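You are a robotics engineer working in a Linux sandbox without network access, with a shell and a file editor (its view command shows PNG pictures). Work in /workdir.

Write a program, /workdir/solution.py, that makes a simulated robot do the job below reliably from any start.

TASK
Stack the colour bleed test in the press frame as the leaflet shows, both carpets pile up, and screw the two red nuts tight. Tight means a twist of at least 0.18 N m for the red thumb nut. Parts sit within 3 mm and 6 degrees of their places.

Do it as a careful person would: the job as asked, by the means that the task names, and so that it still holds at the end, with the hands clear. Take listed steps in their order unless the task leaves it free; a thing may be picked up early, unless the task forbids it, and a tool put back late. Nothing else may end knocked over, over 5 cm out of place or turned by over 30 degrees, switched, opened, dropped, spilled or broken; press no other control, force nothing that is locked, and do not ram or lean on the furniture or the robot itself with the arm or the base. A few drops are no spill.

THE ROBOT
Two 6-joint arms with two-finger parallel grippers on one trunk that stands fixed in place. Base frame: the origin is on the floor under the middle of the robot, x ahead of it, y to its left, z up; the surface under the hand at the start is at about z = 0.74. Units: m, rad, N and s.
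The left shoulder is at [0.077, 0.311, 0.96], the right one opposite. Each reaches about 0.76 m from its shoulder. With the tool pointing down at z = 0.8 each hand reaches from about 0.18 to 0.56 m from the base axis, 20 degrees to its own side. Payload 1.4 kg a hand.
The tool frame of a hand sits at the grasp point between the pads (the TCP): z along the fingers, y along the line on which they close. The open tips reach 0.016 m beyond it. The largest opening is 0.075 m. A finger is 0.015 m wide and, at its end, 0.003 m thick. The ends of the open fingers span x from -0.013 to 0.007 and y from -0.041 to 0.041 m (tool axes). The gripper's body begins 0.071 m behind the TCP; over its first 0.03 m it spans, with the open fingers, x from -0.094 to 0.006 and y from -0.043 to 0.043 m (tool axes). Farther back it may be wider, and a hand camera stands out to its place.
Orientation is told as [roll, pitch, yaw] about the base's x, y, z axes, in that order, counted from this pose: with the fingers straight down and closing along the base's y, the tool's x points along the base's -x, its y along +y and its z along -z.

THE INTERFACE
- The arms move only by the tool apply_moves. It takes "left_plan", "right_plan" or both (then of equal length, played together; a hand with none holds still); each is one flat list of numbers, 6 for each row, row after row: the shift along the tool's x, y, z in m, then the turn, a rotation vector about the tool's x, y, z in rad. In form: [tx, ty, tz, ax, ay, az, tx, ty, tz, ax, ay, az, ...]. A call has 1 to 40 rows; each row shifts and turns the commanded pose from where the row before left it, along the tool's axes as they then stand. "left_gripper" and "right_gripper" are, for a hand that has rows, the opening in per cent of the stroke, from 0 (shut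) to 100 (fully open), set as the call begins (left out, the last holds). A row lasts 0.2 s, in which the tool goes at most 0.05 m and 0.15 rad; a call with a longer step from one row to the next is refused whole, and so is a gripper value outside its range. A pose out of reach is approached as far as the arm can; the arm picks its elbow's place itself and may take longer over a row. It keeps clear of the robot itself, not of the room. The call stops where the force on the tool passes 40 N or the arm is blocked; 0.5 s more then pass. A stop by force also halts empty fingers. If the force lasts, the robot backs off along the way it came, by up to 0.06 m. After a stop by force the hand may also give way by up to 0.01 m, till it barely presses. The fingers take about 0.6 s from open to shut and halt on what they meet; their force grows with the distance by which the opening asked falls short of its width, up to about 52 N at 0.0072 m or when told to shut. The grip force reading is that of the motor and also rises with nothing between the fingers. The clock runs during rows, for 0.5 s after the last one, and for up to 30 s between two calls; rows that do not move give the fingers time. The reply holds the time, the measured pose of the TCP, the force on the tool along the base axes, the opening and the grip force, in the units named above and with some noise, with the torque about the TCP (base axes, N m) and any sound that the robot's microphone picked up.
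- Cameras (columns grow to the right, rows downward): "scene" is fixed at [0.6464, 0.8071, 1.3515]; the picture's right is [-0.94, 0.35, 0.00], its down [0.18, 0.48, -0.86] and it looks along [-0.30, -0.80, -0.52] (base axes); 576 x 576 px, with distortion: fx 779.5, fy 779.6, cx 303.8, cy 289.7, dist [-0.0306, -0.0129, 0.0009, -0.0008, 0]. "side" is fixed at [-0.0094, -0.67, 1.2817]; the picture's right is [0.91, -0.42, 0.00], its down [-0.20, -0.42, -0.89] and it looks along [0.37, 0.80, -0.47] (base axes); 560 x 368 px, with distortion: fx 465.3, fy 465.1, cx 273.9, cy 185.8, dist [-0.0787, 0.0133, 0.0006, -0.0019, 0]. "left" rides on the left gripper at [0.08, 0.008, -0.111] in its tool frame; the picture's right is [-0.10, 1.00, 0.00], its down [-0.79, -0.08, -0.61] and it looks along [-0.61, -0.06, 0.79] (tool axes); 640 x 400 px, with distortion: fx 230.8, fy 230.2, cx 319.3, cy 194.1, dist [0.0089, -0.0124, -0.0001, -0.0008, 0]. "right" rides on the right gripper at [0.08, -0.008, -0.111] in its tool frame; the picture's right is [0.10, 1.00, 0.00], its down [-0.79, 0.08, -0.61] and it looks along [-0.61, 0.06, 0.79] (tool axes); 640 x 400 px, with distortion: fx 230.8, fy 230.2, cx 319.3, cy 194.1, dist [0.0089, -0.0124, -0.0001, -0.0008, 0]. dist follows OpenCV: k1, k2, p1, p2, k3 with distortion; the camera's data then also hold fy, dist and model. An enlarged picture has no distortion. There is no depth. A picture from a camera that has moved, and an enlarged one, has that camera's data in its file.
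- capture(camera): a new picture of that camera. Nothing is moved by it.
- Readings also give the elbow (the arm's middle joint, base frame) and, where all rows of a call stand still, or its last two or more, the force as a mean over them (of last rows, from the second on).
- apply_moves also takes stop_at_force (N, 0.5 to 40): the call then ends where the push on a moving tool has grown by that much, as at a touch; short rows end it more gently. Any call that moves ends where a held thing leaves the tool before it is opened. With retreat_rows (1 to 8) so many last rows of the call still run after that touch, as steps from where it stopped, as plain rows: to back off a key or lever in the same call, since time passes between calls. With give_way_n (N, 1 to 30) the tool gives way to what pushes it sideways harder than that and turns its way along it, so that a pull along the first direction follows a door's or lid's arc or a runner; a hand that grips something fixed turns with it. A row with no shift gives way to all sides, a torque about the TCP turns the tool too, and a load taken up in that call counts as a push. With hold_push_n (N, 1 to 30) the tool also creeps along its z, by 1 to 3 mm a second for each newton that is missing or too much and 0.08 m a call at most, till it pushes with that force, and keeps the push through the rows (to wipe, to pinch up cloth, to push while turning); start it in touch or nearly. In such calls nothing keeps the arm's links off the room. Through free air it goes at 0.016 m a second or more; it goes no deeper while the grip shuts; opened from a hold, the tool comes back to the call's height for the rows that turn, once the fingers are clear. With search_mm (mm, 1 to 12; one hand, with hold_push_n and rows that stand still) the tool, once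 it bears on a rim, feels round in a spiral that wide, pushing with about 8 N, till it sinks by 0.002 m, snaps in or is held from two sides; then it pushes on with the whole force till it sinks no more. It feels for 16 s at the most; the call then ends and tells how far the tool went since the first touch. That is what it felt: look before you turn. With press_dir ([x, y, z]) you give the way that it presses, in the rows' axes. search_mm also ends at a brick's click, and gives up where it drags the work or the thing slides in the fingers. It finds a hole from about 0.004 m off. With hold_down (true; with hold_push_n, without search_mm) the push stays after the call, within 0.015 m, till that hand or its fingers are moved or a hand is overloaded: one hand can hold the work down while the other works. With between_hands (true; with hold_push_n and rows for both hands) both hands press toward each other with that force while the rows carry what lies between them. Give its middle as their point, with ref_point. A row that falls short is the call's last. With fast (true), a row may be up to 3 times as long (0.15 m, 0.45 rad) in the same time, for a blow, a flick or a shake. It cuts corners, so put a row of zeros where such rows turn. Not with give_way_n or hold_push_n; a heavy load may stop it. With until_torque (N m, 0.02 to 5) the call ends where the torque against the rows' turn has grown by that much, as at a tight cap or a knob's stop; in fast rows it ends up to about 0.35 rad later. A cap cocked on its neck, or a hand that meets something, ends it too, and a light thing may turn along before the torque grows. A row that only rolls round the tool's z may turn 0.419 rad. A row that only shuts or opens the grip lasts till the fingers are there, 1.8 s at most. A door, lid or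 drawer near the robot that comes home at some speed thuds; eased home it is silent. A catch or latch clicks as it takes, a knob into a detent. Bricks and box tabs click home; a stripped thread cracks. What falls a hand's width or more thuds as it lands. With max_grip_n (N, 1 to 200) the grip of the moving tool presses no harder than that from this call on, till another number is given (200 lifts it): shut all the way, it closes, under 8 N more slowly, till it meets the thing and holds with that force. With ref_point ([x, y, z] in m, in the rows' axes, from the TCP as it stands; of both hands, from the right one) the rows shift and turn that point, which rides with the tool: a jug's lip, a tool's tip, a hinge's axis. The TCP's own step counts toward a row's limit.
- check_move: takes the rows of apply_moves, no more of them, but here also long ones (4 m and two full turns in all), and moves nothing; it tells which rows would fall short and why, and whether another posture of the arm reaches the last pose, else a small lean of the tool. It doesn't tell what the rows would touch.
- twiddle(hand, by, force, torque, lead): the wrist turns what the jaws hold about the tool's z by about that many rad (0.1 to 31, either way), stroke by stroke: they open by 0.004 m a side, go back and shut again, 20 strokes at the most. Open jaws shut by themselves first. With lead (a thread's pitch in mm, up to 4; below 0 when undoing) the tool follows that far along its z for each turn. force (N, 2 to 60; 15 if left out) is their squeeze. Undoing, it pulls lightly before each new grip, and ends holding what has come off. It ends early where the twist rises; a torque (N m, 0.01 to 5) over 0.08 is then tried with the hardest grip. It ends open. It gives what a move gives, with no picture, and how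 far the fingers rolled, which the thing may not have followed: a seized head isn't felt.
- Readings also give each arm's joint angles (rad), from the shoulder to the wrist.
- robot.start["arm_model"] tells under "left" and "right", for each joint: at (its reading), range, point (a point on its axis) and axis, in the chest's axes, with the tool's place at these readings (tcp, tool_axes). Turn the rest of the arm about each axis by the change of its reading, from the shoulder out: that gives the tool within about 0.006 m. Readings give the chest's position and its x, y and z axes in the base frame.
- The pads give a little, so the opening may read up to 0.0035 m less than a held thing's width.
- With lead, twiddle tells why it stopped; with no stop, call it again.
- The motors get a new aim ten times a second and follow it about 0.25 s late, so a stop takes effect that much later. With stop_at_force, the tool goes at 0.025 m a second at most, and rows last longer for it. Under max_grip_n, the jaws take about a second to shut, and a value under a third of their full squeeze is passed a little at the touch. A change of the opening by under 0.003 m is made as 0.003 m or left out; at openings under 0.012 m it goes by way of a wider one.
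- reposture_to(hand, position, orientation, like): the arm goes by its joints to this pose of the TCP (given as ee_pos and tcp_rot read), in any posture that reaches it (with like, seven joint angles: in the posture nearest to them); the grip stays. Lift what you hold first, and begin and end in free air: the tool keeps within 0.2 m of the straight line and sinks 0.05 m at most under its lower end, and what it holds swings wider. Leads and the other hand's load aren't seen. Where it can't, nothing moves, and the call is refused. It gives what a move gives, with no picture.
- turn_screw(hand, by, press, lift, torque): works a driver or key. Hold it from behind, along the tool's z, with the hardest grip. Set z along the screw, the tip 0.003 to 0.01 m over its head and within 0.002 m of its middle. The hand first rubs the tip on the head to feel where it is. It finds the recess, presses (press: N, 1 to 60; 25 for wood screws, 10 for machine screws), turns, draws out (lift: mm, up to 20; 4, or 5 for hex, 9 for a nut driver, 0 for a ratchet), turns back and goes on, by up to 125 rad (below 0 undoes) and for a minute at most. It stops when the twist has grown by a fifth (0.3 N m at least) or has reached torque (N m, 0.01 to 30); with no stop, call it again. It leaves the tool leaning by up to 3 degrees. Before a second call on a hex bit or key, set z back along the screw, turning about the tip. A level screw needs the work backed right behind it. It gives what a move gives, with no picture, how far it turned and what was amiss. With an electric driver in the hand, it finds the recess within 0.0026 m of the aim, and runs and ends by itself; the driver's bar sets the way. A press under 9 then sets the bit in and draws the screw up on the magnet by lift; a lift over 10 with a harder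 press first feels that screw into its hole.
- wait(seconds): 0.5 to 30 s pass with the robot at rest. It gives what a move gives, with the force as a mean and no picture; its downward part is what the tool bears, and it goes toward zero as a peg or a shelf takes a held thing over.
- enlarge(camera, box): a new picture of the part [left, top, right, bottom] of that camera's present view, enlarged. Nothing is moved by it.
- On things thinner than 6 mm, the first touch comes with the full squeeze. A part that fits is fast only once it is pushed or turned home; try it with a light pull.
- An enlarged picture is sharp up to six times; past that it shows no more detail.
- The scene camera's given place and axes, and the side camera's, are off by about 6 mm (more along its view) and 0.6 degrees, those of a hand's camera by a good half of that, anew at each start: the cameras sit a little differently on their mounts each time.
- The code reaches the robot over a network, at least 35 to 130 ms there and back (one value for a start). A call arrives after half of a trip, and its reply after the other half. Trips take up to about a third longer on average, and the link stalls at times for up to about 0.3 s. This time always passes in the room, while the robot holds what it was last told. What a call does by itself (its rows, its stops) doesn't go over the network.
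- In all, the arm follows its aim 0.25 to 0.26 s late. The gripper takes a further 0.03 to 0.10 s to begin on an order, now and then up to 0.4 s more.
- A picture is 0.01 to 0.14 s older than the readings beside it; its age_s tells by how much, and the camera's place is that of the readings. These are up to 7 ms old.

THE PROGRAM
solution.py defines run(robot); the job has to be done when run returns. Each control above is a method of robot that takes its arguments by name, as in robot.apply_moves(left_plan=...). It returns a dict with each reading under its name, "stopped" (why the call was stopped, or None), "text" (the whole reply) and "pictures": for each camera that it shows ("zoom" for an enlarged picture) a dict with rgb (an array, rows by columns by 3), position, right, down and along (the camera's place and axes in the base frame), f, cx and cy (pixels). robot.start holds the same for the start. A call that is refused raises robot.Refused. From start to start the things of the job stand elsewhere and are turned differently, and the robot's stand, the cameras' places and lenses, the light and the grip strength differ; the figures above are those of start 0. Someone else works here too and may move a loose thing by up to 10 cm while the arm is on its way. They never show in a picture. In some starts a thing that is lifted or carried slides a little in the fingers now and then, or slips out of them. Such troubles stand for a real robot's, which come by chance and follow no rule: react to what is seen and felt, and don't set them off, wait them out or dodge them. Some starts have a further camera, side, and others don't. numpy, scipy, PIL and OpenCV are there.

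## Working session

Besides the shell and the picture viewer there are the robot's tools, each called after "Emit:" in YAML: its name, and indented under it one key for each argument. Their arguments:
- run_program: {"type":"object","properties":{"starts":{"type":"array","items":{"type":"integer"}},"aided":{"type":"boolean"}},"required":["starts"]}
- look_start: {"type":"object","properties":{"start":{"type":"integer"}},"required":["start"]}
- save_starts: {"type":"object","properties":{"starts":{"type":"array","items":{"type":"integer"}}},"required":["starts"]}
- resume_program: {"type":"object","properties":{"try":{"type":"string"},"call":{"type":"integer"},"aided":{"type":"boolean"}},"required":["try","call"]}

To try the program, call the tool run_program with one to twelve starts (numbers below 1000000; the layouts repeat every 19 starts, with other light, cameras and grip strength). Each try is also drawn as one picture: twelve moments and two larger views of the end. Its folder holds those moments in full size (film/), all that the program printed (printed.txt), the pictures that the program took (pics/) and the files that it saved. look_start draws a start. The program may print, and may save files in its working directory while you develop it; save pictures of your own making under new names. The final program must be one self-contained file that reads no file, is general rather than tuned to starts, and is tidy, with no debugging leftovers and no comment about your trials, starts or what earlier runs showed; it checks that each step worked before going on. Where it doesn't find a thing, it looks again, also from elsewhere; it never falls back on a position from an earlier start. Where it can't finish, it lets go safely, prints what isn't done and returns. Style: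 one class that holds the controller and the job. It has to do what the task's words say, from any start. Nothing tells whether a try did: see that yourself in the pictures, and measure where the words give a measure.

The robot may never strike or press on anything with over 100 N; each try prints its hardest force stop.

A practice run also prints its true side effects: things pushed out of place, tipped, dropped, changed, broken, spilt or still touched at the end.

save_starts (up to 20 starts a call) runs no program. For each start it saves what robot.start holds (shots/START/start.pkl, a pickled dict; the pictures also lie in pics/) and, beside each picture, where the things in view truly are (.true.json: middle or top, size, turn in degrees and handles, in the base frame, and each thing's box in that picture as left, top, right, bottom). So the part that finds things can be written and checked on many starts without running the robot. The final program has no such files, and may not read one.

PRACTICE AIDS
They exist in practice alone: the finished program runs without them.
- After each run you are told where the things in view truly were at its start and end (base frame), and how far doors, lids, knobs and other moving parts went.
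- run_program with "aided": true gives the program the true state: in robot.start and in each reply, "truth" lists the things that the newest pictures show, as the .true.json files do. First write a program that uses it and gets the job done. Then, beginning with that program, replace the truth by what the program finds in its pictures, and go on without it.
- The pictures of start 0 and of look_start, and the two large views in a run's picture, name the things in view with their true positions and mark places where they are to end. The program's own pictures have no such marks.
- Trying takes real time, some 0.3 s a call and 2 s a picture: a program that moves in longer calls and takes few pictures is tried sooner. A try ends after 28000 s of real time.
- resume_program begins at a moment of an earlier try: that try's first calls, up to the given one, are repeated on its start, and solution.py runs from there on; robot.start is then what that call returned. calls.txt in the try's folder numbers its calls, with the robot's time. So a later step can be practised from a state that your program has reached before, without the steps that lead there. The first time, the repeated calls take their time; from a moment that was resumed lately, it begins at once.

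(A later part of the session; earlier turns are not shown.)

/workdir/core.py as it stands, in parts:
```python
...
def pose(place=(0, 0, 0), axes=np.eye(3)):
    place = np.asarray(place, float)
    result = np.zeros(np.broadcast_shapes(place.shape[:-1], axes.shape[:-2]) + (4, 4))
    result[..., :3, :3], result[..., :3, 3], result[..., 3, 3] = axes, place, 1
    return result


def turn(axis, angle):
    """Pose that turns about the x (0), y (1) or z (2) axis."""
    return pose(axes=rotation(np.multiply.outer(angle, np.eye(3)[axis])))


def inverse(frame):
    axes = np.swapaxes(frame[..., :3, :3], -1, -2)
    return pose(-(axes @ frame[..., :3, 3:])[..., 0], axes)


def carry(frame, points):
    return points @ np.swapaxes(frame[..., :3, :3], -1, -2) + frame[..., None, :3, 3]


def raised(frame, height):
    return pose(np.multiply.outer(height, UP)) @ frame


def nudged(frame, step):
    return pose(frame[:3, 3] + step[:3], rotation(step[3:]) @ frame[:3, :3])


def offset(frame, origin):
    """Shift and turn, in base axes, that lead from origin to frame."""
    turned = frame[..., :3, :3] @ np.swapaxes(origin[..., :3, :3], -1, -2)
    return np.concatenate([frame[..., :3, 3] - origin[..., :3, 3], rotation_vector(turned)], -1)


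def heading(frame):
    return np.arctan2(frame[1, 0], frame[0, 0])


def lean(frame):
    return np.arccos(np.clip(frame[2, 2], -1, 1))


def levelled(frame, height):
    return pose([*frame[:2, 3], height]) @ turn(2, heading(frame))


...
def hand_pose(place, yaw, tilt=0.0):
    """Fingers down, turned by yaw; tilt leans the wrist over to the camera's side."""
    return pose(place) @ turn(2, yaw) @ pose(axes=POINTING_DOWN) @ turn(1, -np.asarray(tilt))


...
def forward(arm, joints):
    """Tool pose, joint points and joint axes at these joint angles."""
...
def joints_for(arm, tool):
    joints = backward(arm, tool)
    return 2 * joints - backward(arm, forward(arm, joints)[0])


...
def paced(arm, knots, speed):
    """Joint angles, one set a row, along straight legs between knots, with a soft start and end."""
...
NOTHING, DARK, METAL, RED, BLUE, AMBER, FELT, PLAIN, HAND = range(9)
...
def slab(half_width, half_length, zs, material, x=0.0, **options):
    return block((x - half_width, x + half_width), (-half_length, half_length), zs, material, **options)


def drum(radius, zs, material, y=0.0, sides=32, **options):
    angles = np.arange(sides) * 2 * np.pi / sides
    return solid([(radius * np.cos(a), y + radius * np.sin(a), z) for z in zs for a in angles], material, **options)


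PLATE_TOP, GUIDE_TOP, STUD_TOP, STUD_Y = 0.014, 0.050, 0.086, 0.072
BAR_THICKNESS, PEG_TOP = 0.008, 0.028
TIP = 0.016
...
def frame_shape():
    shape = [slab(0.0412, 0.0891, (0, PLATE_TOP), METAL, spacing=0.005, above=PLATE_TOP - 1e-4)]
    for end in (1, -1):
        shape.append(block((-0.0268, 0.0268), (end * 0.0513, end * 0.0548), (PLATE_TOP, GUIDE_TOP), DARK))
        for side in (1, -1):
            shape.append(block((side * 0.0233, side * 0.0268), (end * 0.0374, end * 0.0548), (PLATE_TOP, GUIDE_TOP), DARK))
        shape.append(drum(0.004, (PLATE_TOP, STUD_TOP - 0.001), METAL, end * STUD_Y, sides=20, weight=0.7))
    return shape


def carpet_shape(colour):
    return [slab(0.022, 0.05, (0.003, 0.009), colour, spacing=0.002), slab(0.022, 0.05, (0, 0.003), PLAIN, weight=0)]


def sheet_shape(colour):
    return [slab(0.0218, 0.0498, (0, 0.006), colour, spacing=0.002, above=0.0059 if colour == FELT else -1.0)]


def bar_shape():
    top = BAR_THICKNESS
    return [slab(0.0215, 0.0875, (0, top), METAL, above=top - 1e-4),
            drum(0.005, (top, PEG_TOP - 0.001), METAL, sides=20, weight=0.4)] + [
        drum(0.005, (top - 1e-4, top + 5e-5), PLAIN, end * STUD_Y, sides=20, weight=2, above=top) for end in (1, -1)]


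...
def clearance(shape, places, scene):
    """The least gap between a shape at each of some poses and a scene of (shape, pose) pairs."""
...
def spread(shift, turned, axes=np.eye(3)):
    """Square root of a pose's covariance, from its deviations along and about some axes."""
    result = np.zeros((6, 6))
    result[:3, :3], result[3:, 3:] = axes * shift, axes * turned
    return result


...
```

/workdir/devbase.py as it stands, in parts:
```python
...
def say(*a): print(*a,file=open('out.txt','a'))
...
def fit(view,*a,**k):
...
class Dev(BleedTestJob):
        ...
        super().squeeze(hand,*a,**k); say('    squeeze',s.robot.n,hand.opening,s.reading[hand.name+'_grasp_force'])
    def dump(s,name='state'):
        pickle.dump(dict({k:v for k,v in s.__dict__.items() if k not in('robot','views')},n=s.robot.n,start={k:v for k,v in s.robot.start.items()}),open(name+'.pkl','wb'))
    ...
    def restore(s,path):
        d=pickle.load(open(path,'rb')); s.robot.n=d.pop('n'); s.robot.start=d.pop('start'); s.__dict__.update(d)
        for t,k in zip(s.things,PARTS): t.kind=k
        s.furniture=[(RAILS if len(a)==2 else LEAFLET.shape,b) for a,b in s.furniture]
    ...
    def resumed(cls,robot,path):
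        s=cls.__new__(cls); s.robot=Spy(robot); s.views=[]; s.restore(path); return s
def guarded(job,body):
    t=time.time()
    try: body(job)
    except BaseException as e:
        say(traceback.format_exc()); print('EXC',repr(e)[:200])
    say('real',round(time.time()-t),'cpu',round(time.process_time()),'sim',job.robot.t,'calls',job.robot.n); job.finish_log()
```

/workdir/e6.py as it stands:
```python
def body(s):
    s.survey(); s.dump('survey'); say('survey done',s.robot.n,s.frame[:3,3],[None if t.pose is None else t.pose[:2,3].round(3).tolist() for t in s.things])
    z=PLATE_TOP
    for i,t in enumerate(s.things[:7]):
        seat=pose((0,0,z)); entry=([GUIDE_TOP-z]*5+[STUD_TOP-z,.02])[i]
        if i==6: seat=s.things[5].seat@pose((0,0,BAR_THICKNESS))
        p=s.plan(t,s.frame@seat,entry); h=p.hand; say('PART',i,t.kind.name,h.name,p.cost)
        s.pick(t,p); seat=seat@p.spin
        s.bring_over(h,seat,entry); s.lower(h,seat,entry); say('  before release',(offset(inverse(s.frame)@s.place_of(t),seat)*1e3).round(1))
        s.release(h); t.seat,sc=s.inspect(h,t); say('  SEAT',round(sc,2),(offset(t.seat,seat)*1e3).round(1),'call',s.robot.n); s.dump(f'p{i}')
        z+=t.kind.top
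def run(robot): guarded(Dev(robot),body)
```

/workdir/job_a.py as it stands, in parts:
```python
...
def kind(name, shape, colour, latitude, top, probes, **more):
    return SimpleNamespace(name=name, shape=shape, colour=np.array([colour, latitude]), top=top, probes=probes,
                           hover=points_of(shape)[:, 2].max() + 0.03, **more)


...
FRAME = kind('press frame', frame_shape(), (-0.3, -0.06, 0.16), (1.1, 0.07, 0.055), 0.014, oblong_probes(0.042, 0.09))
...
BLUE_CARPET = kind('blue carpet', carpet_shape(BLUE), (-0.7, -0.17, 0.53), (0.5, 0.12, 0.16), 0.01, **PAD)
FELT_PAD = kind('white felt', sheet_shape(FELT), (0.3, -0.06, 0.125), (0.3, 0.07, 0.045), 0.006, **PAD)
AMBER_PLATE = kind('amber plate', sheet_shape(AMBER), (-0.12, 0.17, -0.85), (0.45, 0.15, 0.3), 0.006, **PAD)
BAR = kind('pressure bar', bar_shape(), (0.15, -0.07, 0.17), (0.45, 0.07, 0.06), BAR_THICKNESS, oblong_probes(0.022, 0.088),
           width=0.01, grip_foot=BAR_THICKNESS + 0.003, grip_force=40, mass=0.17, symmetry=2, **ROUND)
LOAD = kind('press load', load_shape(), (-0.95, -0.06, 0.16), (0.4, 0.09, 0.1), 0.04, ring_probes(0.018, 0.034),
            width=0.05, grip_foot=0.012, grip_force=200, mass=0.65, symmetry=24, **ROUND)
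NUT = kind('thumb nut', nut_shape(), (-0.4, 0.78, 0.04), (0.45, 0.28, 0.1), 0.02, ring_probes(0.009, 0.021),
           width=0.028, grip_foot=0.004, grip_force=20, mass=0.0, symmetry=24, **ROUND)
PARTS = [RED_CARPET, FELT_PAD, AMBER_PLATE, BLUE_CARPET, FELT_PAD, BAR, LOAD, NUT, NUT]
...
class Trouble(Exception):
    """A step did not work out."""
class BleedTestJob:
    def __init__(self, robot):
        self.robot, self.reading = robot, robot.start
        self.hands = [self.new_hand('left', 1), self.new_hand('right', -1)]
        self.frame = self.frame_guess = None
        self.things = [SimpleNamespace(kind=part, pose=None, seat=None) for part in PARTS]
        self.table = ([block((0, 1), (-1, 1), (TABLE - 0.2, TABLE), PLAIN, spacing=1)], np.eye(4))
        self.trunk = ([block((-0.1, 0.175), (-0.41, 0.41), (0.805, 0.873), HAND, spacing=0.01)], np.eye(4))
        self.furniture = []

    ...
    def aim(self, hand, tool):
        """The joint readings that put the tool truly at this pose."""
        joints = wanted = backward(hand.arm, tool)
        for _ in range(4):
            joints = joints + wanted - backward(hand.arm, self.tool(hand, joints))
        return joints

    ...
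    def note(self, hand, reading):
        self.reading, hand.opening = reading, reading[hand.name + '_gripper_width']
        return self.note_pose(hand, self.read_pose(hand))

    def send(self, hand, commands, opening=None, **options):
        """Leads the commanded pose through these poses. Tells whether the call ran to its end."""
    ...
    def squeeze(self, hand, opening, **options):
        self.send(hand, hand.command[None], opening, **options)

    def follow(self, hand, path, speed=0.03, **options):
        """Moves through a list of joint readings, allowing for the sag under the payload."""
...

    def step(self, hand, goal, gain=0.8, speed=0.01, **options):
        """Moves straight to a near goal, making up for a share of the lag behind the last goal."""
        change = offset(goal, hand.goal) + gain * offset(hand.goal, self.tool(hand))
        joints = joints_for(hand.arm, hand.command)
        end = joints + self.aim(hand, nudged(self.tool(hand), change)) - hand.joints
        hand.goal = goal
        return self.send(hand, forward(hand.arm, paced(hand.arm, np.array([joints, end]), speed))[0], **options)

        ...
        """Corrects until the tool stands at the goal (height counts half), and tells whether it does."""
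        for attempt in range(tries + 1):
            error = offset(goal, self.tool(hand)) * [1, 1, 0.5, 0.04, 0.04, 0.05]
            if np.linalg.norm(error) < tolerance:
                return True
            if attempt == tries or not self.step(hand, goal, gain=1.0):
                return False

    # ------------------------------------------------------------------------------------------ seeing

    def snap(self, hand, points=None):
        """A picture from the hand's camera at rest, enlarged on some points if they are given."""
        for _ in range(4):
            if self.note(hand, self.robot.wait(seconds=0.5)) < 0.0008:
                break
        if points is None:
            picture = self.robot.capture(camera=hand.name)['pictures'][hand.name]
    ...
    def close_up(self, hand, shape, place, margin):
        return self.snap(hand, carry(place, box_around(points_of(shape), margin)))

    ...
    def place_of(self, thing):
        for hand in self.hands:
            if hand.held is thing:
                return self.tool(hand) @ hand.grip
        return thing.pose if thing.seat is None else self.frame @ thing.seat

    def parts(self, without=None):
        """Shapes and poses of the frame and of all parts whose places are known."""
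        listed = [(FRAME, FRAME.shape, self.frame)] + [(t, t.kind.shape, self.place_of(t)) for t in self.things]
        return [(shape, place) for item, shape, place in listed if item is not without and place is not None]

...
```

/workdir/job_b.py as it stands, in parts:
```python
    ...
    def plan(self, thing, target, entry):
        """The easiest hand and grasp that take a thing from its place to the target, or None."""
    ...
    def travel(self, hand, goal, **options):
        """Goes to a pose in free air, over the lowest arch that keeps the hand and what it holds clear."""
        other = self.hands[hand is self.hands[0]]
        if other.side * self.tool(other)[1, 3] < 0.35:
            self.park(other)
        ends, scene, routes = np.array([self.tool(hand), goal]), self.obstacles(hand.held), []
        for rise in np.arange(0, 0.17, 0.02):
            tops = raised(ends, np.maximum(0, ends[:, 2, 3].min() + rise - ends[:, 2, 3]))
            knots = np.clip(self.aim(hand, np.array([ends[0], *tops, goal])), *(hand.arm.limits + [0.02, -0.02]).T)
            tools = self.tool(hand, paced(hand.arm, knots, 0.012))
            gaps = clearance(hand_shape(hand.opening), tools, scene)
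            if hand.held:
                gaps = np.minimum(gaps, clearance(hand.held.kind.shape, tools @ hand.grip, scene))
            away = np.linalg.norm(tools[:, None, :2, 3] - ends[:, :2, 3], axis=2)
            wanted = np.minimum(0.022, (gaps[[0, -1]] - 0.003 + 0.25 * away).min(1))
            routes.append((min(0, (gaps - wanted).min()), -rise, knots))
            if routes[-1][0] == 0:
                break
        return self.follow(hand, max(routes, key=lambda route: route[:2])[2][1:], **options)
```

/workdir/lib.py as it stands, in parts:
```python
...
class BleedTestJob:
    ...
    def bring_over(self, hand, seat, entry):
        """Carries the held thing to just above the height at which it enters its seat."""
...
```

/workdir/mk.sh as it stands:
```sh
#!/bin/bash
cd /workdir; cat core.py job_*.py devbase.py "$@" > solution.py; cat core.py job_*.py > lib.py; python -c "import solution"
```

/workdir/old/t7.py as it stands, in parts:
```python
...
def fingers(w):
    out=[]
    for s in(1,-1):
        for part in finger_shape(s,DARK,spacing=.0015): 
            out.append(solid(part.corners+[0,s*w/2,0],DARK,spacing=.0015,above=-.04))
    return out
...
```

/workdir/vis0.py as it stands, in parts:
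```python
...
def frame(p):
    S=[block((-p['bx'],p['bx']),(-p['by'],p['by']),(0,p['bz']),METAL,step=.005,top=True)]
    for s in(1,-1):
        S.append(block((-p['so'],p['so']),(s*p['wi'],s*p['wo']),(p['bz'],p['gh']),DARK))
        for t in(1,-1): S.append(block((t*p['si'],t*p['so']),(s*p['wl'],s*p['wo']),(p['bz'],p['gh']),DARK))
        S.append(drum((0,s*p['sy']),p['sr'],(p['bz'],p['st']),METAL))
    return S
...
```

```bash
cd /workdir && python - <<'E'
s=open('core.py').read()
s=s.replace("PLATE_TOP, GUIDE_TOP, STUD_TOP, STUD_Y = 0.014,","PLATE_TOP, GUIDE_TOP, STUD_TOP, STUD_Y = 0.015,")
s=s.replace("shape = [slab(0.0412, 0.0891, (0, PLATE_TOP), METAL, spacing=0.005, above=PLATE_TOP - 1e-4)]","floor = PLATE_TOP - 0.001\n    shape = [slab(0.0412, 0.0891, (0, floor), METAL, spacing=0.005, above=floor - 1e-4)]")
s=s.replace("(PLATE_TOP, GUIDE_TOP), DARK","(floor, GUIDE_TOP), DARK").replace("drum(0.004, (PLATE_TOP, STUD_TOP","drum(0.004, (floor, STUD_TOP")
s=s.replace("return [slab(0.022, 0.05, (0.003, 0.009), colour, spacing=0.002), slab(0.022, 0.05, (0, 0.003), PLAIN, weight=0)]","return [slab(0.0211, 0.0486, (0.0035, 0.009), colour, spacing=0.002), slab(0.022, 0.05, (0, 0.0035), PLAIN, weight=0)]")
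a=s.index("def sheet_shape"); b=s.index("def bar_shape")
s=s[:a]+'''def plate_shape():
    return [slab(0.022, 0.0496, (0, 0.006), AMBER, spacing=0.002)]


def felt_shape(width=0.044):
    return [slab(width / 2 - 0.0002, 0.0498, (0, 0.006), FELT, spacing=0.002, above=0.0059)]


'''+s[b:]
open('core.py','w').write(s)
s=open('job_a.py').read()
s=s.replace("sheet_shape(FELT)","felt_shape()").replace("sheet_shape(AMBER)","plate_shape()")
s=s.replace("SimpleNamespace(kind=part, pose=None, seat=None)","SimpleNamespace(kind=part, shape=part.shape, pose=None, seat=None)")
s=s.replace("(t, t.kind.shape, self.place_of(t))","(t, t.shape, self.place_of(t))")
a=s.index("    def step("); b=s.index("    # ------------------------------------------------------------------------------------------ seeing")
s=s[:a]+'''    def step(self, hand, goal, gain=0.7, speed=0.01, **options):
        """Moves straight to a near goal, making up for a share of the lag behind the last goal."""
        change = offset(goal, hand.goal) + gain * offset(hand.goal, self.tool(hand))
        joints = joints_for(hand.arm, hand.command)
        end = joints + self.aim(hand, nudged(self.tool(hand), change)) - hand.joints
        hand.goal = goal
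        return self.send(hand, forward(hand.arm, paced(hand.arm, np.array([joints, end]), speed))[0], **options)

    def wiggle(self, hand, radius):
        """Circles about the commanded pose with a slight twist, so that what the hand holds can slip home."""
        angles = np.arange(1, 25) * np.pi / 6
        swell = radius * np.minimum(1, 2 * np.sin(angles / 4))
        circle = np.c_[np.cos(angles), np.sin(angles), np.zeros((24, 3)), 3 * np.sin(1.5 * angles)] * swell[:, None]
        self.send(hand, np.array([nudged(hand.command, point) for point in circle]))

'''+s[b:]
open('job_a.py','w').write(s)
s=open('job_b.py').read()
s=s.replace("clearance(hand.held.kind.shape,","clearance(hand.held.shape,")
open('job_b.py','w').write(s)
E
cat > job_c.py <<'E'

    # ---------------------------------------------------------------------------------------- handling

    def locate(self, hand, thing, shift, turned):
        """Looks for a lying thing near its noted place, and notes its pose where it is found."""
        view = self.close_up(hand, thing.shape, thing.pose, 2 * shift)
        found = fit(view, thing.shape, thing.pose, self.blinds(hand, thing), spread([shift, shift, 0.002], [0.001, 0.001, turned]))
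        if found.score > 0.6:
            thing.pose = found.pose
        return found.score > 0.6

    def sight_held(self, hand, view):
        """Measures how the held thing sits in the fingers. Its lean is kept unless it has clearly changed."""
        tool, thing = self.tool(hand), hand.held
        expected, blinds = tool @ hand.grip, self.blinds(hand, thing)
        kept, slid = (fit(view, thing.shape, expected, blinds, spread([shift, 0.0007, shift], [0.003, swing, 0.008], tool[:3, :3]))
                      for shift, swing in ((0.0005, 0.001), (0.003, 0.05)))
        found = slid if slid.score > kept.score + 0.05 else kept
        if found.score > 0.55:
            hand.grip = inverse(tool) @ found.pose
        return found.score > 0.55

    def sight_frame(self, hand, view, shift):
        found = fit(view, FRAME.shape, self.frame, self.blinds(hand, FRAME), spread([shift] * 3, [3 * shift] * 3))
        if found.score > 0.55:
            self.frame = found.pose
        return found.score > 0.55

    def watch(self, hand, shift=0.002):
        """Measures the held thing and the frame in one picture, so that the arm's errors drop out."""
        view = self.close_up(hand, FRAME.shape, self.frame, 0.004)
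        if not self.sight_held(hand, view):
            raise Trouble(f'the {hand.held.kind.name} is not seen in the fingers')
        if not self.sight_frame(hand, view, shift):
            raise Trouble('the press frame is not seen in its place')

    def pick(self, thing, plan):
        hand, part = plan.hand, thing.kind
        self.travel(hand, raised(thing.pose @ plan.grasp, part.hover), opening=part.width + 0.02)
        if not self.locate(hand, thing, 0.005, 0.06):
            raise Trouble(f'the {part.name} is not where it was')
        self.step(hand, raised(thing.pose @ plan.grasp, part.hover - 0.02))
        if not self.locate(hand, thing, 0.002, 0.02):
            raise Trouble(f'the {part.name} is not where it was')
        goal = thing.pose @ plan.grasp
        for height in (0.01, 0.004, 0):
            self.step(hand, raised(goal, height))
        self.squeeze(hand, 0, max_grip_n=part.grip_force)
        if not -0.008 < hand.opening - part.width < 0.003:
            raise Trouble(f'the fingers did not close on the {part.name}')
        if part is FELT_PAD:
            thing.shape = felt_shape(hand.opening + 0.0004)
        hand.held, hand.grip, hand.payload = thing, inverse(self.tool(hand)) @ thing.pose, part.mass
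        hand.grip[1, 3] = 0
        self.follow(hand, self.aim(hand, raised(goal, 0.03)), 0.01)
        if not self.sight_held(hand, self.close_up(hand, thing.shape, self.place_of(thing), 0.005)):
            raise Trouble(f'the {part.name} is not seen in the fingers')

    def over(self, hand, seat, height):
        """The tool's pose that has the held thing some height over its seat in the frame."""
        return self.frame @ raised(seat, height) @ inverse(hand.grip)

    def height_over(self, hand, seat):
        return (inverse(self.frame @ seat) @ self.place_of(hand.held))[2, 3]

    def enter(self, hand, seat, entry):
        """Glides down, looking on the way, until the held thing has passed the rim that lies `entry` over its seat."""
        depth = max(entry - 0.005, -0.002)
        for _ in range(4):
            self.travel(hand, self.over(hand, seat, entry + 0.025), speed=0.02)
            self.watch(hand, 0.005)
            for height in (0.016, 0.01):
                self.step(hand, self.over(hand, seat, entry + height), 0.9)
            self.watch(hand)
            for height in (0.007, 0.004, 0.0015):
                self.step(hand, self.over(hand, seat, entry + height))
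            self.step(hand, self.over(hand, seat, depth), 0.5, 0.003)
            for radius in (0.003, 0.005, None):
                if self.height_over(hand, seat) < entry - 0.002:
                    return
                if radius:
                    self.wiggle(hand, radius)
        raise Trouble(f'the {hand.held.kind.name} does not enter its place')

    def lower(self, hand, seat):
        height = self.height_over(hand, seat)
        for height in np.linspace(height, -0.001, int(max(height, 0) / 0.009) + 2)[1:]:
            self.step(hand, self.over(hand, seat, height), 0.5, 0.005)
        if self.height_over(hand, seat) > 0.003:
            self.wiggle(hand, 0.003)

    def release(self, hand, rise=0.05):
        thing = hand.held
        thing.pose, thing.shape, hand.held, hand.payload = self.place_of(thing), thing.kind.shape, None, 0.0
        self.follow(hand, hand.joints, 0.005)
        self.squeeze(hand, thing.kind.width + 0.014)
        self.follow(hand, self.aim(hand, raised(self.tool(hand), rise)), 0.012)

    def inspect(self, hand, thing, seat):
        """Measures where a thing lies in the frame."""
        view = self.close_up(hand, FRAME.shape, self.frame, 0.004)
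        self.sight_frame(hand, view, 0.003)
        found = fit(view, thing.shape, self.frame @ seat, self.blinds(hand, thing), spread([0.0015] * 3, [0.015] * 3))
        return inverse(self.frame) @ found.pose, found.score
E
python - <<'E'
s=open('/workdir/devbase.py').read()
s=s.replace("""    def dump(s,name='state'):""","""    def wiggle(s,hand,radius):
        a=s.tool(hand); super().wiggle(hand,radius); say('    WIGGLE',s.robot.n,radius,(offset(s.tool(hand),a)*1e3).round(1))
    def vs_truth(s,thing,place,what=''):
        T=s.robot.truth or []; F=[t for t in T if t['name']=='press frame']; key=thing.kind.name.split()[-1 if thing.kind in(BAR,LOAD,NUT) else 0 if thing.kind is not FELT_PAD else 1]
        C=[t for t in T if key in t['name'] and 'strip' not in t['name'] and (key not in('red','blue') or 'specimen' in t['name'])]
        if F and C:
            Fp=pose([*F[0]['centre'][:2],.74])@turn(2,np.radians(F[0]['yaw']+90)); Fp=Fp if abs(offset(Fp,s.frame)[5])<1.5 else Fp@turn(2,np.pi)
            mine=inverse(s.frame)@place@pose((0,0,C[0]['size'][2]/2)); t=min(C,key=lambda t:np.linalg.norm(carry(inverse(Fp),np.array([t['centre']]))[0]-mine[:3,3])); c=carry(inverse(Fp),np.array([t['centre']]))[0]
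            say('    TRUTH',what,thing.kind.name,'true',(c*1e3).round(1),t['yaw'],t['tilt'],'mine-true',((mine[:3,3]-c)*1e3).round(1),'yaw %.1f tilt %.1f'%((np.degrees(heading(mine))+90)%180-180,np.degrees(lean(mine))))
    def watch(s,hand,*a,**k):
        super().watch(hand,*a,**k); s.vs_truth(hand.held,s.place_of(hand.held))
    def dump(s,name='state'):""")
s=s.replace("for t,k in zip(s.things,PARTS): t.kind=k","for t,k in zip(s.things,PARTS): t.kind=k; t.shape=t.shape if any(h.held is t for h in s.hands) else k.shape")
open('/workdir/devbase.py','w').write(s)
s=open('/workdir/e6.py').read()
s=s.replace("s.bring_over(h,seat,entry); s.lower(h,seat,entry);","s.enter(h,seat,entry); s.lower(h,seat);").replace("s.inspect(h,t);","s.inspect(h,t,seat); s.vs_truth(t,s.place_of(t),'end');")
open('/workdir/e6.py','w').write(s)
E
./mk.sh e6.py
```

```text
(no output)
```

Emit:
run_program:
  starts: [0,1,10]
  aided: true

```text
start 0: the program ran to its end; ended at 543 s after 381 calls; force stops 0; side effects: none; picture: runs/012_start0/film.png
truly, at the start (base frame, m): red carpet specimen middle [0.31, 0.208, 0.757], turned -81.0 degrees; white felt pad middle [0.385, 0.217, 0.755], turned -80.0 degrees; amber divider plate middle [0.418, -0.179, 0.755], turned -95.0 degrees; blue carpet specimen middle [0.343, -0.175, 0.757], turned -91.0 degrees; white felt pad middle [0.459, 0.227, 0.755], turned -85.0 degrees; pressure bar middle [0.217, 0.152, 0.754], turned -86.0 degrees; press load middle [0.219, -0.186, 0.771], turned -147.0 degrees; red thumb nut middle [0.473, 0.011, 0.75], turned 32.0 degrees; red thumb nut middle [0.258, -0.101, 0.75], turned 90.0 degrees; specimen rest middle [0.38, -0.177, 0.746], turned -93.0 degrees; blue tube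 plug middle [0.226, 0.453, 0.747], turned 1.0 degrees; blue tube plug middle [0.306, 0.453, 0.747], turned 1.0 degrees; press frame middle [0.385, 0.025, 0.783], turned -90.0 degrees; green tube plug middle [0.266, 0.633, 0.747], turned 1.0 degrees; green tube plug middle [0.186, 0.633, 0.747], turned 1.0 degrees; yellow tube plug middle [0.346, 0.633, 0.747], turned 1.0 degrees
truly, at the end (base frame, m): red carpet specimen middle [0.386, 0.025, 0.76], turned -90.0 degrees; white felt pad middle [0.384, 0.026, 0.768], turned -90.0 degrees; amber divider plate middle [0.384, 0.026, 0.774], turned -90.0 degrees; blue carpet specimen middle [0.385, 0.026, 0.782], turned -90.0 degrees; white felt pad middle [0.384, 0.024, 0.789], turned -90.0 degrees; pressure bar middle [0.385, 0.024, 0.806], turned 90.0 degrees; press load middle [0.385, 0.025, 0.833], turned 35.0 degrees; red thumb nut middle [0.473, 0.011, 0.75], turned 32.0 degrees; red thumb nut middle [0.258, -0.101, 0.75], turned 90.0 degrees; press frame middle [0.385, 0.025, 0.783], turned -90.0 degrees; specimen rest middle [0.38, -0.177, 0.746], turned -93.0 degrees; specimen rest middle [0.385, 0.217, 0.746], turned -83.0 degrees; leaflet middle [0.649, -0.053, 0.873], turned -87.0 degrees; red carpet strip middle [0.075, -0.712, 0.788], turned -180.0 degrees; orange seal ring middle [0.22, -0.765, 0.748], turned -180.0 degrees; red carpet strip middle [0.075, -0.758, 0.788], turned -180.0 degrees

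start 1: the program ran to its end; ended at 419 s after 310 calls; force stops 0; side effects: bl blue is still touched; bl felt1 is still touched; picture: runs/012_start1/film.png
truly, at the start (base frame, m): red carpet specimen middle [0.426, 0.209, 0.757], turned -83.0 degrees; white felt pad middle [0.501, 0.216, 0.755], turned -82.0 degrees; amber divider plate middle [0.578, -0.184, 0.755], turned -89.0 degrees; blue carpet specimen middle [0.503, -0.188, 0.757], turned -85.0 degrees; white felt pad middle [0.576, 0.223, 0.755], turned -87.0 degrees; pressure bar middle [0.31, 0.036, 0.754], turned -77.0 degrees; press load middle [0.557, -0.33, 0.771], turned -49.0 degrees; red thumb nut middle [0.333, -0.285, 0.75], turned -125.0 degrees; red thumb nut middle [0.38, -0.185, 0.75], turned -163.0 degrees; blue tube plug middle [0.326, 0.403, 0.747], turned 1.0 degrees; blue tube plug middle [0.406, 0.403, 0.747], turned 1.0 degrees; green tube plug middle [0.286, 0.583, 0.747], turned 1.0 degrees; green tube plug middle [0.366, 0.583, 0.747], turned 1.0 degrees; specimen rest middle [0.54, -0.186, 0.746], turned -87.0 degrees; yellow tube plug middle [0.446, 0.583, 0.747], turned 1.0 degrees; press frame middle [0.485, -0.025, 0.783], turned -90.0 degrees
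truly, at the end (base frame, m): red carpet specimen middle [0.484, -0.025, 0.76], turned -90.0 degrees; white felt pad middle [0.484, -0.026, 0.768], turned -90.0 degrees; amber divider plate middle [0.486, -0.026, 0.773], turned -90.0 degrees; blue carpet specimen middle [0.486, -0.026, 0.781], turned -90.0 degrees; white felt pad middle [0.486, -0.029, 0.794], turned -90.0 degrees; pressure bar middle [0.31, 0.036, 0.754], turned -77.0 degrees; press load middle [0.557, -0.33, 0.771], turned -49.0 degrees; red thumb nut middle [0.333, -0.285, 0.75], turned -125.0 degrees; red thumb nut middle [0.38, -0.185, 0.75], turned -163.0 degrees; press frame middle [0.485, -0.025, 0.783], turned -90.0 degrees; specimen rest middle [0.541, -0.186, 0.746], turned -87.0 degrees; specimen rest middle [0.498, 0.216, 0.746], turned -85.0 degrees; leaflet middle [0.742, 0.05, 0.873], turned -94.0 degrees; red carpet strip middle [0.175, -0.762, 0.788], turned -180.0 degrees; cream carpet strip middle [0.085, -0.762, 0.788], turned -180.0 degrees; blue tube plug middle [0.406, 0.403, 0.747], turned 1.0 degrees
EXC Trouble('the white felt does not enter its place')

start 10: the program ran to its end; ended at 467 s after 351 calls; force stops 0; side effects: none; picture: runs/012_start10/film.png
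truly, at the start (base frame, m): red carpet specimen middle [0.413, 0.142, 0.757], turned -76.0 degrees; white felt pad middle [0.486, 0.158, 0.755], turned -75.0 degrees; amber divider plate middle [0.488, -0.194, 0.755], turned -93.0 degrees; blue carpet specimen middle [0.413, -0.193, 0.757], turned -89.0 degrees; white felt pad middle [0.559, 0.173, 0.755], turned -80.0 degrees; pressure bar middle [0.25, 0.097, 0.754], turned -86.0 degrees; press load middle [0.276, -0.198, 0.771], turned 44.0 degrees; red thumb nut middle [0.257, -0.03, 0.75], turned -82.0 degrees; red thumb nut middle [0.31, -0.128, 0.75], turned -14.0 degrees; blue tube plug middle [0.276, 0.403, 0.747], turned 1.0 degrees; blue tube plug middle [0.356, 0.403, 0.747], turned 1.0 degrees; green tube plug middle [0.236, 0.583, 0.747], turned 1.0 degrees; green tube plug middle [0.316, 0.583, 0.747], turned 1.0 degrees; yellow tube plug middle [0.396, 0.583, 0.747], turned 1.0 degrees; specimen rest middle [0.45, -0.194, 0.746], turned -91.0 degrees; press frame middle [0.435, -0.025, 0.783], turned -90.0 degrees
truly, at the end (base frame, m): red carpet specimen middle [0.434, -0.025, 0.76], turned -90.0 degrees; white felt pad middle [0.435, -0.024, 0.789], turned -89.0 degrees; amber divider plate middle [0.435, -0.025, 0.774], turned -90.0 degrees; blue carpet specimen middle [0.434, -0.026, 0.782], turned -90.0 degrees; white felt pad middle [0.434, -0.025, 0.768], turned -90.0 degrees; pressure bar middle [0.436, -0.024, 0.806], turned -90.0 degrees; press load middle [0.436, -0.024, 0.833], turned 43.0 degrees; red thumb nut middle [0.257, -0.03, 0.75], turned -82.0 degrees; red thumb nut middle [0.31, -0.128, 0.75], turned -14.0 degrees; press frame middle [0.435, -0.025, 0.783], turned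 -90.0 degrees; specimen rest middle [0.45, -0.194, 0.746], turned -91.0 degrees; specimen rest middle [0.486, 0.158, 0.746], turned -78.0 degrees; blue tube plug middle [0.276, 0.403, 0.747], turned 1.0 degrees; blue tube plug middle [0.356, 0.403, 0.747], turned 1.0 degrees; green tube plug middle [0.236, 0.583, 0.747], turned 1.0 degrees; leaflet middle [0.738, 0.027, 0.873], turned -94.0 degrees
```

```bash
cd /workdir && grep -h "TRUTH\|WIGGLE\|PART\|SEAT\|!!" runs/012_start{0,10}/out.txt | cut -c1-150 | sed 's/  */ /g'; sed -n '/PART 5/,$p' runs/012_start0/out.txt | grep -v TRUTH | cut -c1-130 | sed 's/  */ /g'
```

```text
PART 0 red carpet left 1.2825649043684195
 TRUTH red carpet true [ 0. 2. 83.] -90.0 1 mine-true [ 0.1 0.6 -0.4] yaw -90.0 tilt 0.6
 TRUTH red carpet true [-1. -1. 67.] -90.0 0 mine-true [ 0.6 0.5 -0.5] yaw -90.2 tilt 0.2
 TRUTH end red carpet true [-1. 0. 20.] -90.0 0 mine-true [ 0.5 -0. -0.8] yaw -90.0 tilt 0.3
 SEAT 0.82 [-0.4 -0. -0.8 -1.9 -5.4 -0.4] call 137
PART 1 white felt left 1.3225515994010573
 TRUTH white felt true [ 2. 1. 82.] -90.0 0 mine-true [0.3 1.2 0.1] yaw -89.8 tilt 0.8
 TRUTH white felt true [-2. 0. 62.] -90.0 1 mine-true [ 0.4 0.9 -0.7] yaw -90.1 tilt 0.3
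 TRUTH end white felt true [-1. 1. 28.] -90.0 0 mine-true [ 0.1 -0.1 -0.6] yaw -90.0 tilt 0.3
 SEAT 0.88 [-0.9 0.9 -0.6 5.1 -0.7 0.5] call 170
PART 2 amber plate right 1.3940869272568686
 TRUTH amber plate true [ 0. 0. 82.] -90.0 0 mine-true [ 0.2 -0.9 0.5] yaw -89.8 tilt 1.2
 TRUTH amber plate true [ 0. -1. 61.] -90.0 1 mine-true [ 0.3 -1.1 -0.2] yaw -90.4 tilt 0.6
 WIGGLE 196 0.003 [ 0.3 -1.2 -5.3 -5.2 -1.7 -5.5]
 TRUTH end amber plate true [-1. 1. 34.] -90.0 0 mine-true [ 0.5 -0.6 -0.1] yaw -89.7 tilt 0.2
 SEAT 0.87 [-0.5 0.4 -0.1 3.4 -1.4 4.8] call 203
PART 3 blue carpet right 1.4306430089671553
 TRUTH blue carpet true [-1. 2. 83.] -90.0 0 mine-true [-0.1 -1.1 0.2] yaw -90.0 tilt 0.8
 TRUTH blue carpet true [ 1. 1. 67.] -90.0 1 mine-true [-0.1 -0.7 -1.3] yaw -89.9 tilt 0.1
 TRUTH end blue carpet true [ 0. 0. 42.] -91.0 0 mine-true [ 0. 0.8 -0.8] yaw -90.6 tilt 0.4
 SEAT 0.8 [ -0. 0.9 -0.8 6.5 2.3 -10.3] call 234
PART 4 white felt left 1.32072247205478
 TRUTH white felt true [ 1. 0. 80.] -90.0 1 mine-true [0.4 1.5 3. ] yaw -89.8 tilt 6.1
 TRUTH white felt true [ 0. -1. 61.] -91.0 7 mine-true [-0.1 1.5 5.1] yaw -90.5 tilt 1.7
 WIGGLE 261 0.003 [ 0.5 0.4 0.1 5.5 -5.9 2.2]
 WIGGLE 262 0.005 [-0.7 0.5 -0.5 6.6 8.1 -1.5]
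 TRUTH white felt true [-3. 1. 69.] -90.0 1 mine-true [0.6 2.7 4.3] yaw -89.8 tilt 0.8
 TRUTH white felt true [ 0. -4. 61.] -90.0 0 mine-true [0. 3.6 0.8] yaw -90.1 tilt 1.3
 WIGGLE 274 0.003 [ 0.6 0. -0.6 1.6 -3.9 3.2]
 WIGGLE 275 0.005 [ 0. 0.9 0.2 11.5 1.1 -4. ]
 TRUTH white felt true [-3. -3. 75.] -91.0 2 mine-true [0.7 3.7 2.1] yaw -90.3 tilt 2.7
 TRUTH white felt true [-1. -3. 61.] -91.0 1 mine-true [0.4 3.2 2.3] yaw -90.4 tilt 0.1
 WIGGLE 288 0.003 [ 0.4 0.8 -0.2 3.9 -4.6 5.2]
 WIGGLE 289 0.005 [-1.3 2. -0.8 15.9 4.4 -3.1]
 TRUTH white felt true [-4. -4. 73.] -90.0 2 mine-true [0.9 3.6 3.8] yaw -90.1 tilt 0.2
 TRUTH white felt true [ 1. -3. 61.] -90.0 3 mine-true [-0.1 2.4 1.6] yaw -89.8 tilt 3.4
 WIGGLE 301 0.003 [ 0.6 1.2 -0.5 7.5 -6. 5.8]
 WIGGLE 302 0.005 [-1.8 1.4 -2.5 10.3 7.6 -3.9]
 TRUTH end white felt true [-1. -1. 50.] -90.0 0 mine-true [ 0.2 1. -0.6] yaw -89.9 tilt 0.3
 SEAT 0.85 [-0.8 -0. -0.6 -4.7 -1.6 1.9] call 309
PART 5 pressure bar right 1.7982782291355037
 TRUTH pressure bar true [ -4. -1. 123.] 90.0 1 mine-true [-0.6 -0.1 1.4] yaw -90.1 tilt 0.6
 TRUTH pressure bar true [ 1. 1. 109.] 90.0 0 mine-true [-0.5 -0.6 1.4] yaw -89.6 tilt 0.3
 TRUTH end pressure bar true [ 1. -1. 66.] 90.0 0 mine-true [-0.4 0.6 2.3] yaw -89.9 tilt 0.4
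 SEAT 0.84 [ 0.5 -0.5 1.3 -6.9 3.5 2.3] call 348
PART 6 press load left 1.417777832438977
 TRUTH press load true [ -3. -4. 139.] 35.0 3 mine-true [-0.6 -0.4 0. ] yaw -90.0 tilt 0.9
 TRUTH press load true [ 2. 1. 127.] 35.0 2 mine-true [-0.2 -0.9 -1.1] yaw -89.7 tilt 0.5
 TRUTH end press load true [ 0. 0. 93.] 35.0 0 mine-true [ 0.5 -0.6 -1. ] yaw -89.8 tilt 0.2
 SEAT 0.87 [-0. 0. -1.3 10.3 -4.8 0.5] call 381
PART 0 red carpet left 1.2825649043684195
 TRUTH red carpet true [ 0. 3. 84.] -90.0 0 mine-true [ 0.2 -0.1 -1.1] yaw -90.2 tilt 0.5
 TRUTH red carpet true [ 1. 1. 66.] -90.0 0 mine-true [ 0.2 0.2 -2. ] yaw -89.7 tilt 0.1
 TRUTH end red carpet true [-1. 1. 20.] -90.0 0 mine-true [ 0.2 -1.2 -0.5] yaw -90.2 tilt 0.4
 SEAT 0.82 [-0.7 -0.3 -0.5 -4.9 -3.7 -3. ] call 126
PART 1 white felt left 1.3531933778836231
 TRUTH white felt true [ 2. 2. 82.] -90.0 1 mine-true [-0.3 -0.1 -1.5] yaw -90.1 tilt 0.4
 TRUTH white felt true [-2. 2. 60.] -90.0 1 mine-true [-0.6 -0.4 -1.5] yaw -90.0 tilt 0.4
 WIGGLE 155 0.003 [-0.1 -0.6 -0. -2.6 0.1 -0.5]
 TRUTH end white felt true [-1. 1. 28.] -90.0 0 mine-true [-0.1 -0.7 0.3] yaw -89.9 tilt 0.1
 SEAT 0.87 [-1.1 0.3 0.3 -2.2 -0.1 1. ] call 160
PART 2 amber plate right 1.4701926411651953
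 TRUTH amber plate true [ 2. -1. 82.] -90.0 1 mine-true [-0.3 1. -2.3] yaw -90.0 tilt 0.9
 TRUTH amber plate true [ 0. 0. 65.] -90.0 0 mine-true [-0.1 0.2 -1.7] yaw -89.7 tilt 0.3
 TRUTH end amber plate true [ 0. 1. 34.] -90.0 0 mine-true [-0.1 -0.8 -0.8] yaw -90.1 tilt 0.4
 SEAT 0.81 [-0.1 0.2 -0.8 6. -2. -1. ] call 193
PART 3 blue carpet right 1.376702507750898
 TRUTH blue carpet true [ 3. -3. 85.] -90.0 0 mine-true [ 0. 0.4 -3. ] yaw -90.3 tilt 0.2
 TRUTH blue carpet true [ 0. 0. 68.] -90.0 0 mine-true [ 0.1 0.5 -3.8] yaw -89.9 tilt 0.2
 TRUTH end blue carpet true [ 0. 0. 42.] -90.0 0 mine-true [ 0.2 0.7 -1.4] yaw -90.0 tilt 1.0
 SEAT 0.76 [ 0.2 0.8 -1.4 17.8 2.4 -0.1] call 223
PART 4 white felt left 1.2901853630171463
 TRUTH white felt true [ 0. 5. 80.] -90.0 1 mine-true [-0.2 -0.2 -1.4] yaw -89.6 tilt 0.5
 TRUTH white felt true [ 1. -2. 65.] -90.0 1 mine-true [ 0.2 -0.2 -1.7] yaw -90.4 tilt 0.5
 WIGGLE 251 0.003 [ 0.1 -0.5 0. -5.7 8.1 2.6]
 WIGGLE 252 0.005 [ 0.4 0.4 0.1 2.8 -0.8 -1.4]
 TRUTH white felt true [-3. 3. 73.] -90.0 1 mine-true [ 0.4 -0.1 -1.3] yaw -90.3 tilt 0.7
 TRUTH white felt true [ 1. 2. 65.] -90.0 0 mine-true [-0.3 0.7 -1.6] yaw -89.8 tilt 0.3
 WIGGLE 265 0.003 [-0.1 0.2 -0.1 0.5 -1.1 3.8]
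 WIGGLE 266 0.005 [-0. 0.9 -0.7 3.4 -1.5 -3.2]
 TRUTH white felt true [-5. 1. 70.] -90.0 1 mine-true [ 0.2 1.2 -0.6] yaw -90.7 tilt 0.5
 TRUTH white felt true [ 3. -2. 70.] -90.0 1 mine-true [ 0.1 0.6 -1. ] yaw -89.8 tilt 1.0
 TRUTH end white felt true [ 0. 1. 50.] -89.0 0 mine-true [-0.4 0.8 -1.2] yaw -89.3 tilt 0.6
 SEAT 0.89 [ -0.4 1.7 -1.2 -10.9 1. 12.3] call 284
PART 5 pressure bar right 1.1014592867725197
 TRUTH pressure bar true [ -2. -3. 123.] -90.0 1 mine-true [-0.9 0.4 2.3] yaw -90.0 tilt 0.7
 TRUTH pressure bar true [ 2. 0. 110.] -90.0 1 mine-true [-1.6 -0.1 2. ] yaw -90.0 tilt 0.5
 TRUTH end pressure bar true [ 1. 1. 66.] -90.0 0 mine-true [-0.8 -0.5 1.9] yaw -90.2 tilt 0.6
 SEAT 0.7 [ 0.2 0.4 0.9 -10.3 -1.9 -3.2] call 319
PART 6 press load right 1.1014592867725197
 TRUTH press load true [ 1. -2. 144.] 43.0 0 mine-true [-1.8 0.3 -1.6] yaw -90.3 tilt 0.7
 TRUTH press load true [ 1. 0. 125.] 43.0 1 mine-true [-1.3 0.1 -1.8] yaw -90.2 tilt 0.8
 TRUTH end press load true [ 1. 1. 93.] 43.0 0 mine-true [-0.8 0.1 -2.1] yaw -90.2 tilt 0.8
 SEAT 0.83 [ 0.4 0.7 -2. 12.9 -11.8 0.3] call 351
PART 5 pressure bar right 1.7982782291355037
 fit 313 pressure bar 0.89 182 [ 4.3 1.2 3.6 -0. -0. 0.1]
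 step 314 err [-0.7 -1.3 0.5 -2.2 -1.4 -3.2] lag [-0.4 -2.2 1.7] F [-2.2, -2.5, -0.7]
 fit 316 pressure bar 0.88 179 [ 0.4 0. -0.3 -0. -0. -1.3]
 step 317 err [ 1. 1.7 1.9 3.1 -5.5 -3.3] lag [0.1 0.1 3.4] F [0.0, -0.7, -0.1]
 step 318 err [-0.6 -0.3 -1.5 -5.4 2. 3.3] lag [-0.1 -0.8 1.5] F [2.3, 4.5, -0.9]
 step 319 err [-0.8 0.3 -1. 2.1 3.2 2.6] lag [-1.4 -0.2 0.9] F [-0.9, -2.6, 0.5]
 squeeze 320 0.0092 34.6
 fit 326 pressure bar 0.89 169 [-0.5 -0. -0.1 0.5 -0.3 2.1]
 fit 326 pressure bar 0.89 169 [-0.5 0.1 -0.1 -3.3 -8.6 1.2]
 fit 330 pressure bar 0.88 169 [-0.1 0. -0.1 -0.5 0.3 0.9]
 fit 330 pressure bar 0.88 169 [-0.2 -0. -0.1 0.9 3. 0.6]
 fit 330 press frame 0.81 202 [-1.5 1.3 -1.1 -1.8 18.6 1.5]
 step 331 err [-2. -0.6 -1.1 -4.1 2.3 -2.8] lag [-7.3 -1.5 -8.8] F [-2.7, -2.9, -2.1]
 step 332 err [ 1. 2.2 3. 7.7 -4.1 6.3] lag [-6.2 0.6 -6. ] F [0.1, -0.5, -2.4]
 fit 335 pressure bar 0.88 169 [ 0. 0. 0. -0. 0. 0.1]
 fit 335 pressure bar 0.88 169 [-0. -0.1 -0. 2.2 4.4 -0.3]
 fit 335 press frame 0.80 190 [0.4 0.3 0.4 0.1 1.5 0.7]
 step 336 err [ 0.8 0.9 1.7 3.7 -3.6 4.6] lag [-5.7 -0.2 -6.5] F [-0.9, -0.7, -3.2]
 step 337 err [ 0.9 0.4 2.8 4. -3.7 2.7] lag [-5.8 0.5 -4.5] F [-0.1, 0.0, -1.7]
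 step 338 err [ 0.4 0. -0.4 -3.4 3.6 -0.5] lag [-5.1 -0.2 -5.5] F [-2.7, -2.7, -0.9]
 step 339 err [ 0.8 0.1 1.2 -0.6 2.3 0.1] lag [-5. 0.1 -4.3] F [-0.5, 0.4, -1.0]
 step 340 err [ 0.9 -0.5 -0.3 -1.5 1.2 -7.9] lag [-4.4 -0.5 -5.1] F [2.2, 4.5, -1.8]
 step 341 err [ 0.7 -0.5 -0.1 1.7 -0.4 -7. ] lag [-5.7 0.6 -5.1] F [0.3, 1.3, -1.2]
 step 342 err [ 0.7 -0.5 -0.3 5.7 -2.5 -4.2] lag [-4.9 -0.1 -5.4] F [0.1, 1.3, -1.3]
 step 343 err [ 1.4 -1.2 2.2 -0.4 -4.3 -4.6] lag [-4.3 -0.7 -2.9] F [-0.3, 2.2, -0.4]
 before release [ 1.4 -1.3 1.2 -0.5 -4.4 -4.6]
 squeeze 345 0.0244 0.0
 fit 348 press frame 0.75 277 [ 0.1 -1.1 0. 2.1 -5.8 -2.4]
 fit 348 pressure bar 0.84 132 [ 0.6 -0.5 1.3 -7. 3.2 2.4]
 SEAT 0.84 [ 0.5 -0.5 1.3 -6.9 3.5 2.3] call 348
PART 6 press load left 1.417777832438977
 fit 352 press load 0.82 90 [ 3.7 -0.7 -0.6 -0.3 -0.1 -0.9]
 step 353 err [ 0.8 -0.6 2.1 2.9 -1.9 1.4] lag [0.3 0.3 5.4] F [-5.5, 6.4, -0.6]
 fit 355 press load 0.80 110 [-0.7 -0. -0.1 -0.2 -0. 0.8]
 step 356 err [ 2.3 -2.3 1.7 -2.4 -4.3 -0. ] lag [ 1.1 -0.8 6.2] F [2.7, -3.3, 0.1]
 step 357 err [ 0.7 -0.6 -0.3 1.8 2.3 -0.1] lag [ 1.2 -0.8 5.4] F [-0.1, -0.7, 0.3]
 step 358 err [ 0.3 0.1 -0.7 1.8 2.3 -0. ] lag [ 1.3 -0.6 4.8] F [0.2, -0.7, 0.7]
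 squeeze 359 0.0492 52.0
 fit 362 press load 0.80 56 [ 0.3 0.3 -0.2 -1.3 -0.5 -1.1]
 fit 362 press load 0.82 56 [ 0. 0.1 -0.2 -6.3 7. -1.5]
 fit 365 press load 0.77 42 [-0.1 -0. -0. 0.5 0.3 -0.5]
 fit 365 press load 0.90 38 [ -0.4 -0.2 0.7 14.7 -23.1 -0.6]
 fit 365 press frame 0.75 195 [ -1.3 -3.6 0.9 -19.5 -2.4 -2.6]
 step 366 err [-2.1 0.2 -3.3 3.8 3.3 -3. ] lag [-14.7 2. -23.4] F [0.2, -0.1, -5.5]
 step 367 err [-0.3 -0.9 2.7 -1.3 -4.4 -1.2] lag [-14.8 1. -20.5] F [-1.2, 2.9, -6.8]
 fit 370 press load 0.76 82 [ 0.2 0.2 -0.2 0.9 0.7 -0.9]
 fit 370 press load 0.77 81 [ 0.7 0.4 -0.4 0.4 2. -1.1]
 fit 370 press frame 0.77 214 [-0.1 0.4 0. 1.1 -0.5 -1.5]
 step 371 err [ 1.5 1. 2.4 -1.9 -2. 8.1] lag [-14.1 1.8 -19.1] F [-0.6, -0.5, -6.0]
 step 372 err [ 0.7 1.9 -0.6 0.4 -0.7 3.4] lag [-13.9 3.5 -20.4] F [0.5, 0.1, -5.0]
 step 373 err [-0.3 1.8 0.4 3.4 1.8 3.9] lag [-14.1 4.6 -19.8] F [-0.9, 0.4, -4.5]
 step 374 err [ 1.5 -0.5 1.7 -4.5 -4.3 2.9] lag [-12.9 3.5 -18.3] F [0.4, 0.8, -5.7]
 step 375 err [ 0.5 0.2 0.5 -3. -2.9 1.2] lag [-13.3 4.2 -18.6] F [1.0, -0.8, -5.5]
 step 376 err [ 0.9 -0.5 0.9 -4.6 -4.4 -0.6] lag [-12.8 3.8 -17.8] F [0.1, -1.8, -5.0]
 before release [ 1. -0.7 -0.1 -4.7 -4.3 -0.7]
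 squeeze 378 0.0644 0.0
 fit 381 press frame 0.75 164 [ 2.1 1.4 0.2 3.9 -1.7 1.5]
 fit 381 press load 0.87 101 [-0. 0. -1.3 10.4 -4.5 0.5]
 SEAT 0.87 [-0. 0. -1.3 10.3 -4.8 0.5] call 381
real 476 cpu 35 sim 543.2 calls 381
```

```bash
cd /workdir && sed -i 's/BAR_THICKNESS, PEG_TOP = 0.008, 0.028/BAR_THICKNESS, PEG_TOP = 0.01, 0.028/' core.py
cat > e7.py <<'E'
def nut_truth(s):
    s.snap(s.h); F=[t for t in s.robot.truth if t['name']=='press frame']; say('   T',[(t['centre'],t['yaw'],t['tilt']) for t in s.robot.truth if 'nut' in t['name'] and t['centre'][2]>.78],[(t['centre'],t['yaw']) for t in F])
def text(s): say('   TXT',[l for l in s.reading['text'].split('\n') if not l.startswith(('left_','right_','chest','t:','truth'))],s.reading['right_force'],s.reading['right_moment'],s.reading['right_gripper_width'])
def body(s):
    t=s.things[7]; h=s.h=s.hands[1]; seat=pose((0,-STUD_Y,STUD_TOP))
    say(t.pose[:3,3],s.things[8].pose[:3,3])
    g=hand_pose((0,0,.004),np.radians(40))@pose((-.001,0,-TIP)); g=inverse(levelled(t.pose,0)@pose(-levelled(t.pose,0)[:3,3]*0))@pose(t.pose[:3,3]*[1,1,0])@g
    s.pick(t,SimpleNamespace(hand=h,grasp=g)); seat=seat@turn(2,heading(t.pose))
    s.travel(h,s.over(h,seat,.025),speed=.02); s.watch(h,.005)
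    for z in(.016,.01): s.step(h,s.over(h,seat,z),.9)
    s.watch(h)
    for z in(.007,.004,.0015,-.002,-.005): s.step(h,s.over(h,seat,z))
    s.watch(h); s.dump('onstud'); say('CALL',s.robot.n)
    for k in range(3):
        s.note(h,s.robot.twiddle(hand='right',by=6.28,lead=1.25,force=15)); text(s); say((inverse(s.frame)@s.tool(h))[:3,3]*1e3,s.robot.t); nut_truth(s)
def run(robot): guarded(Dev.resumed(robot,'/workdir/runs/012_start0/p6.pkl'),body)
E
./mk.sh e7.py; tail -2 runs/012_start0/calls.txt | cut -c1-200
```

```text
380 543.2 s wait
381 543.3 s enlarge
```

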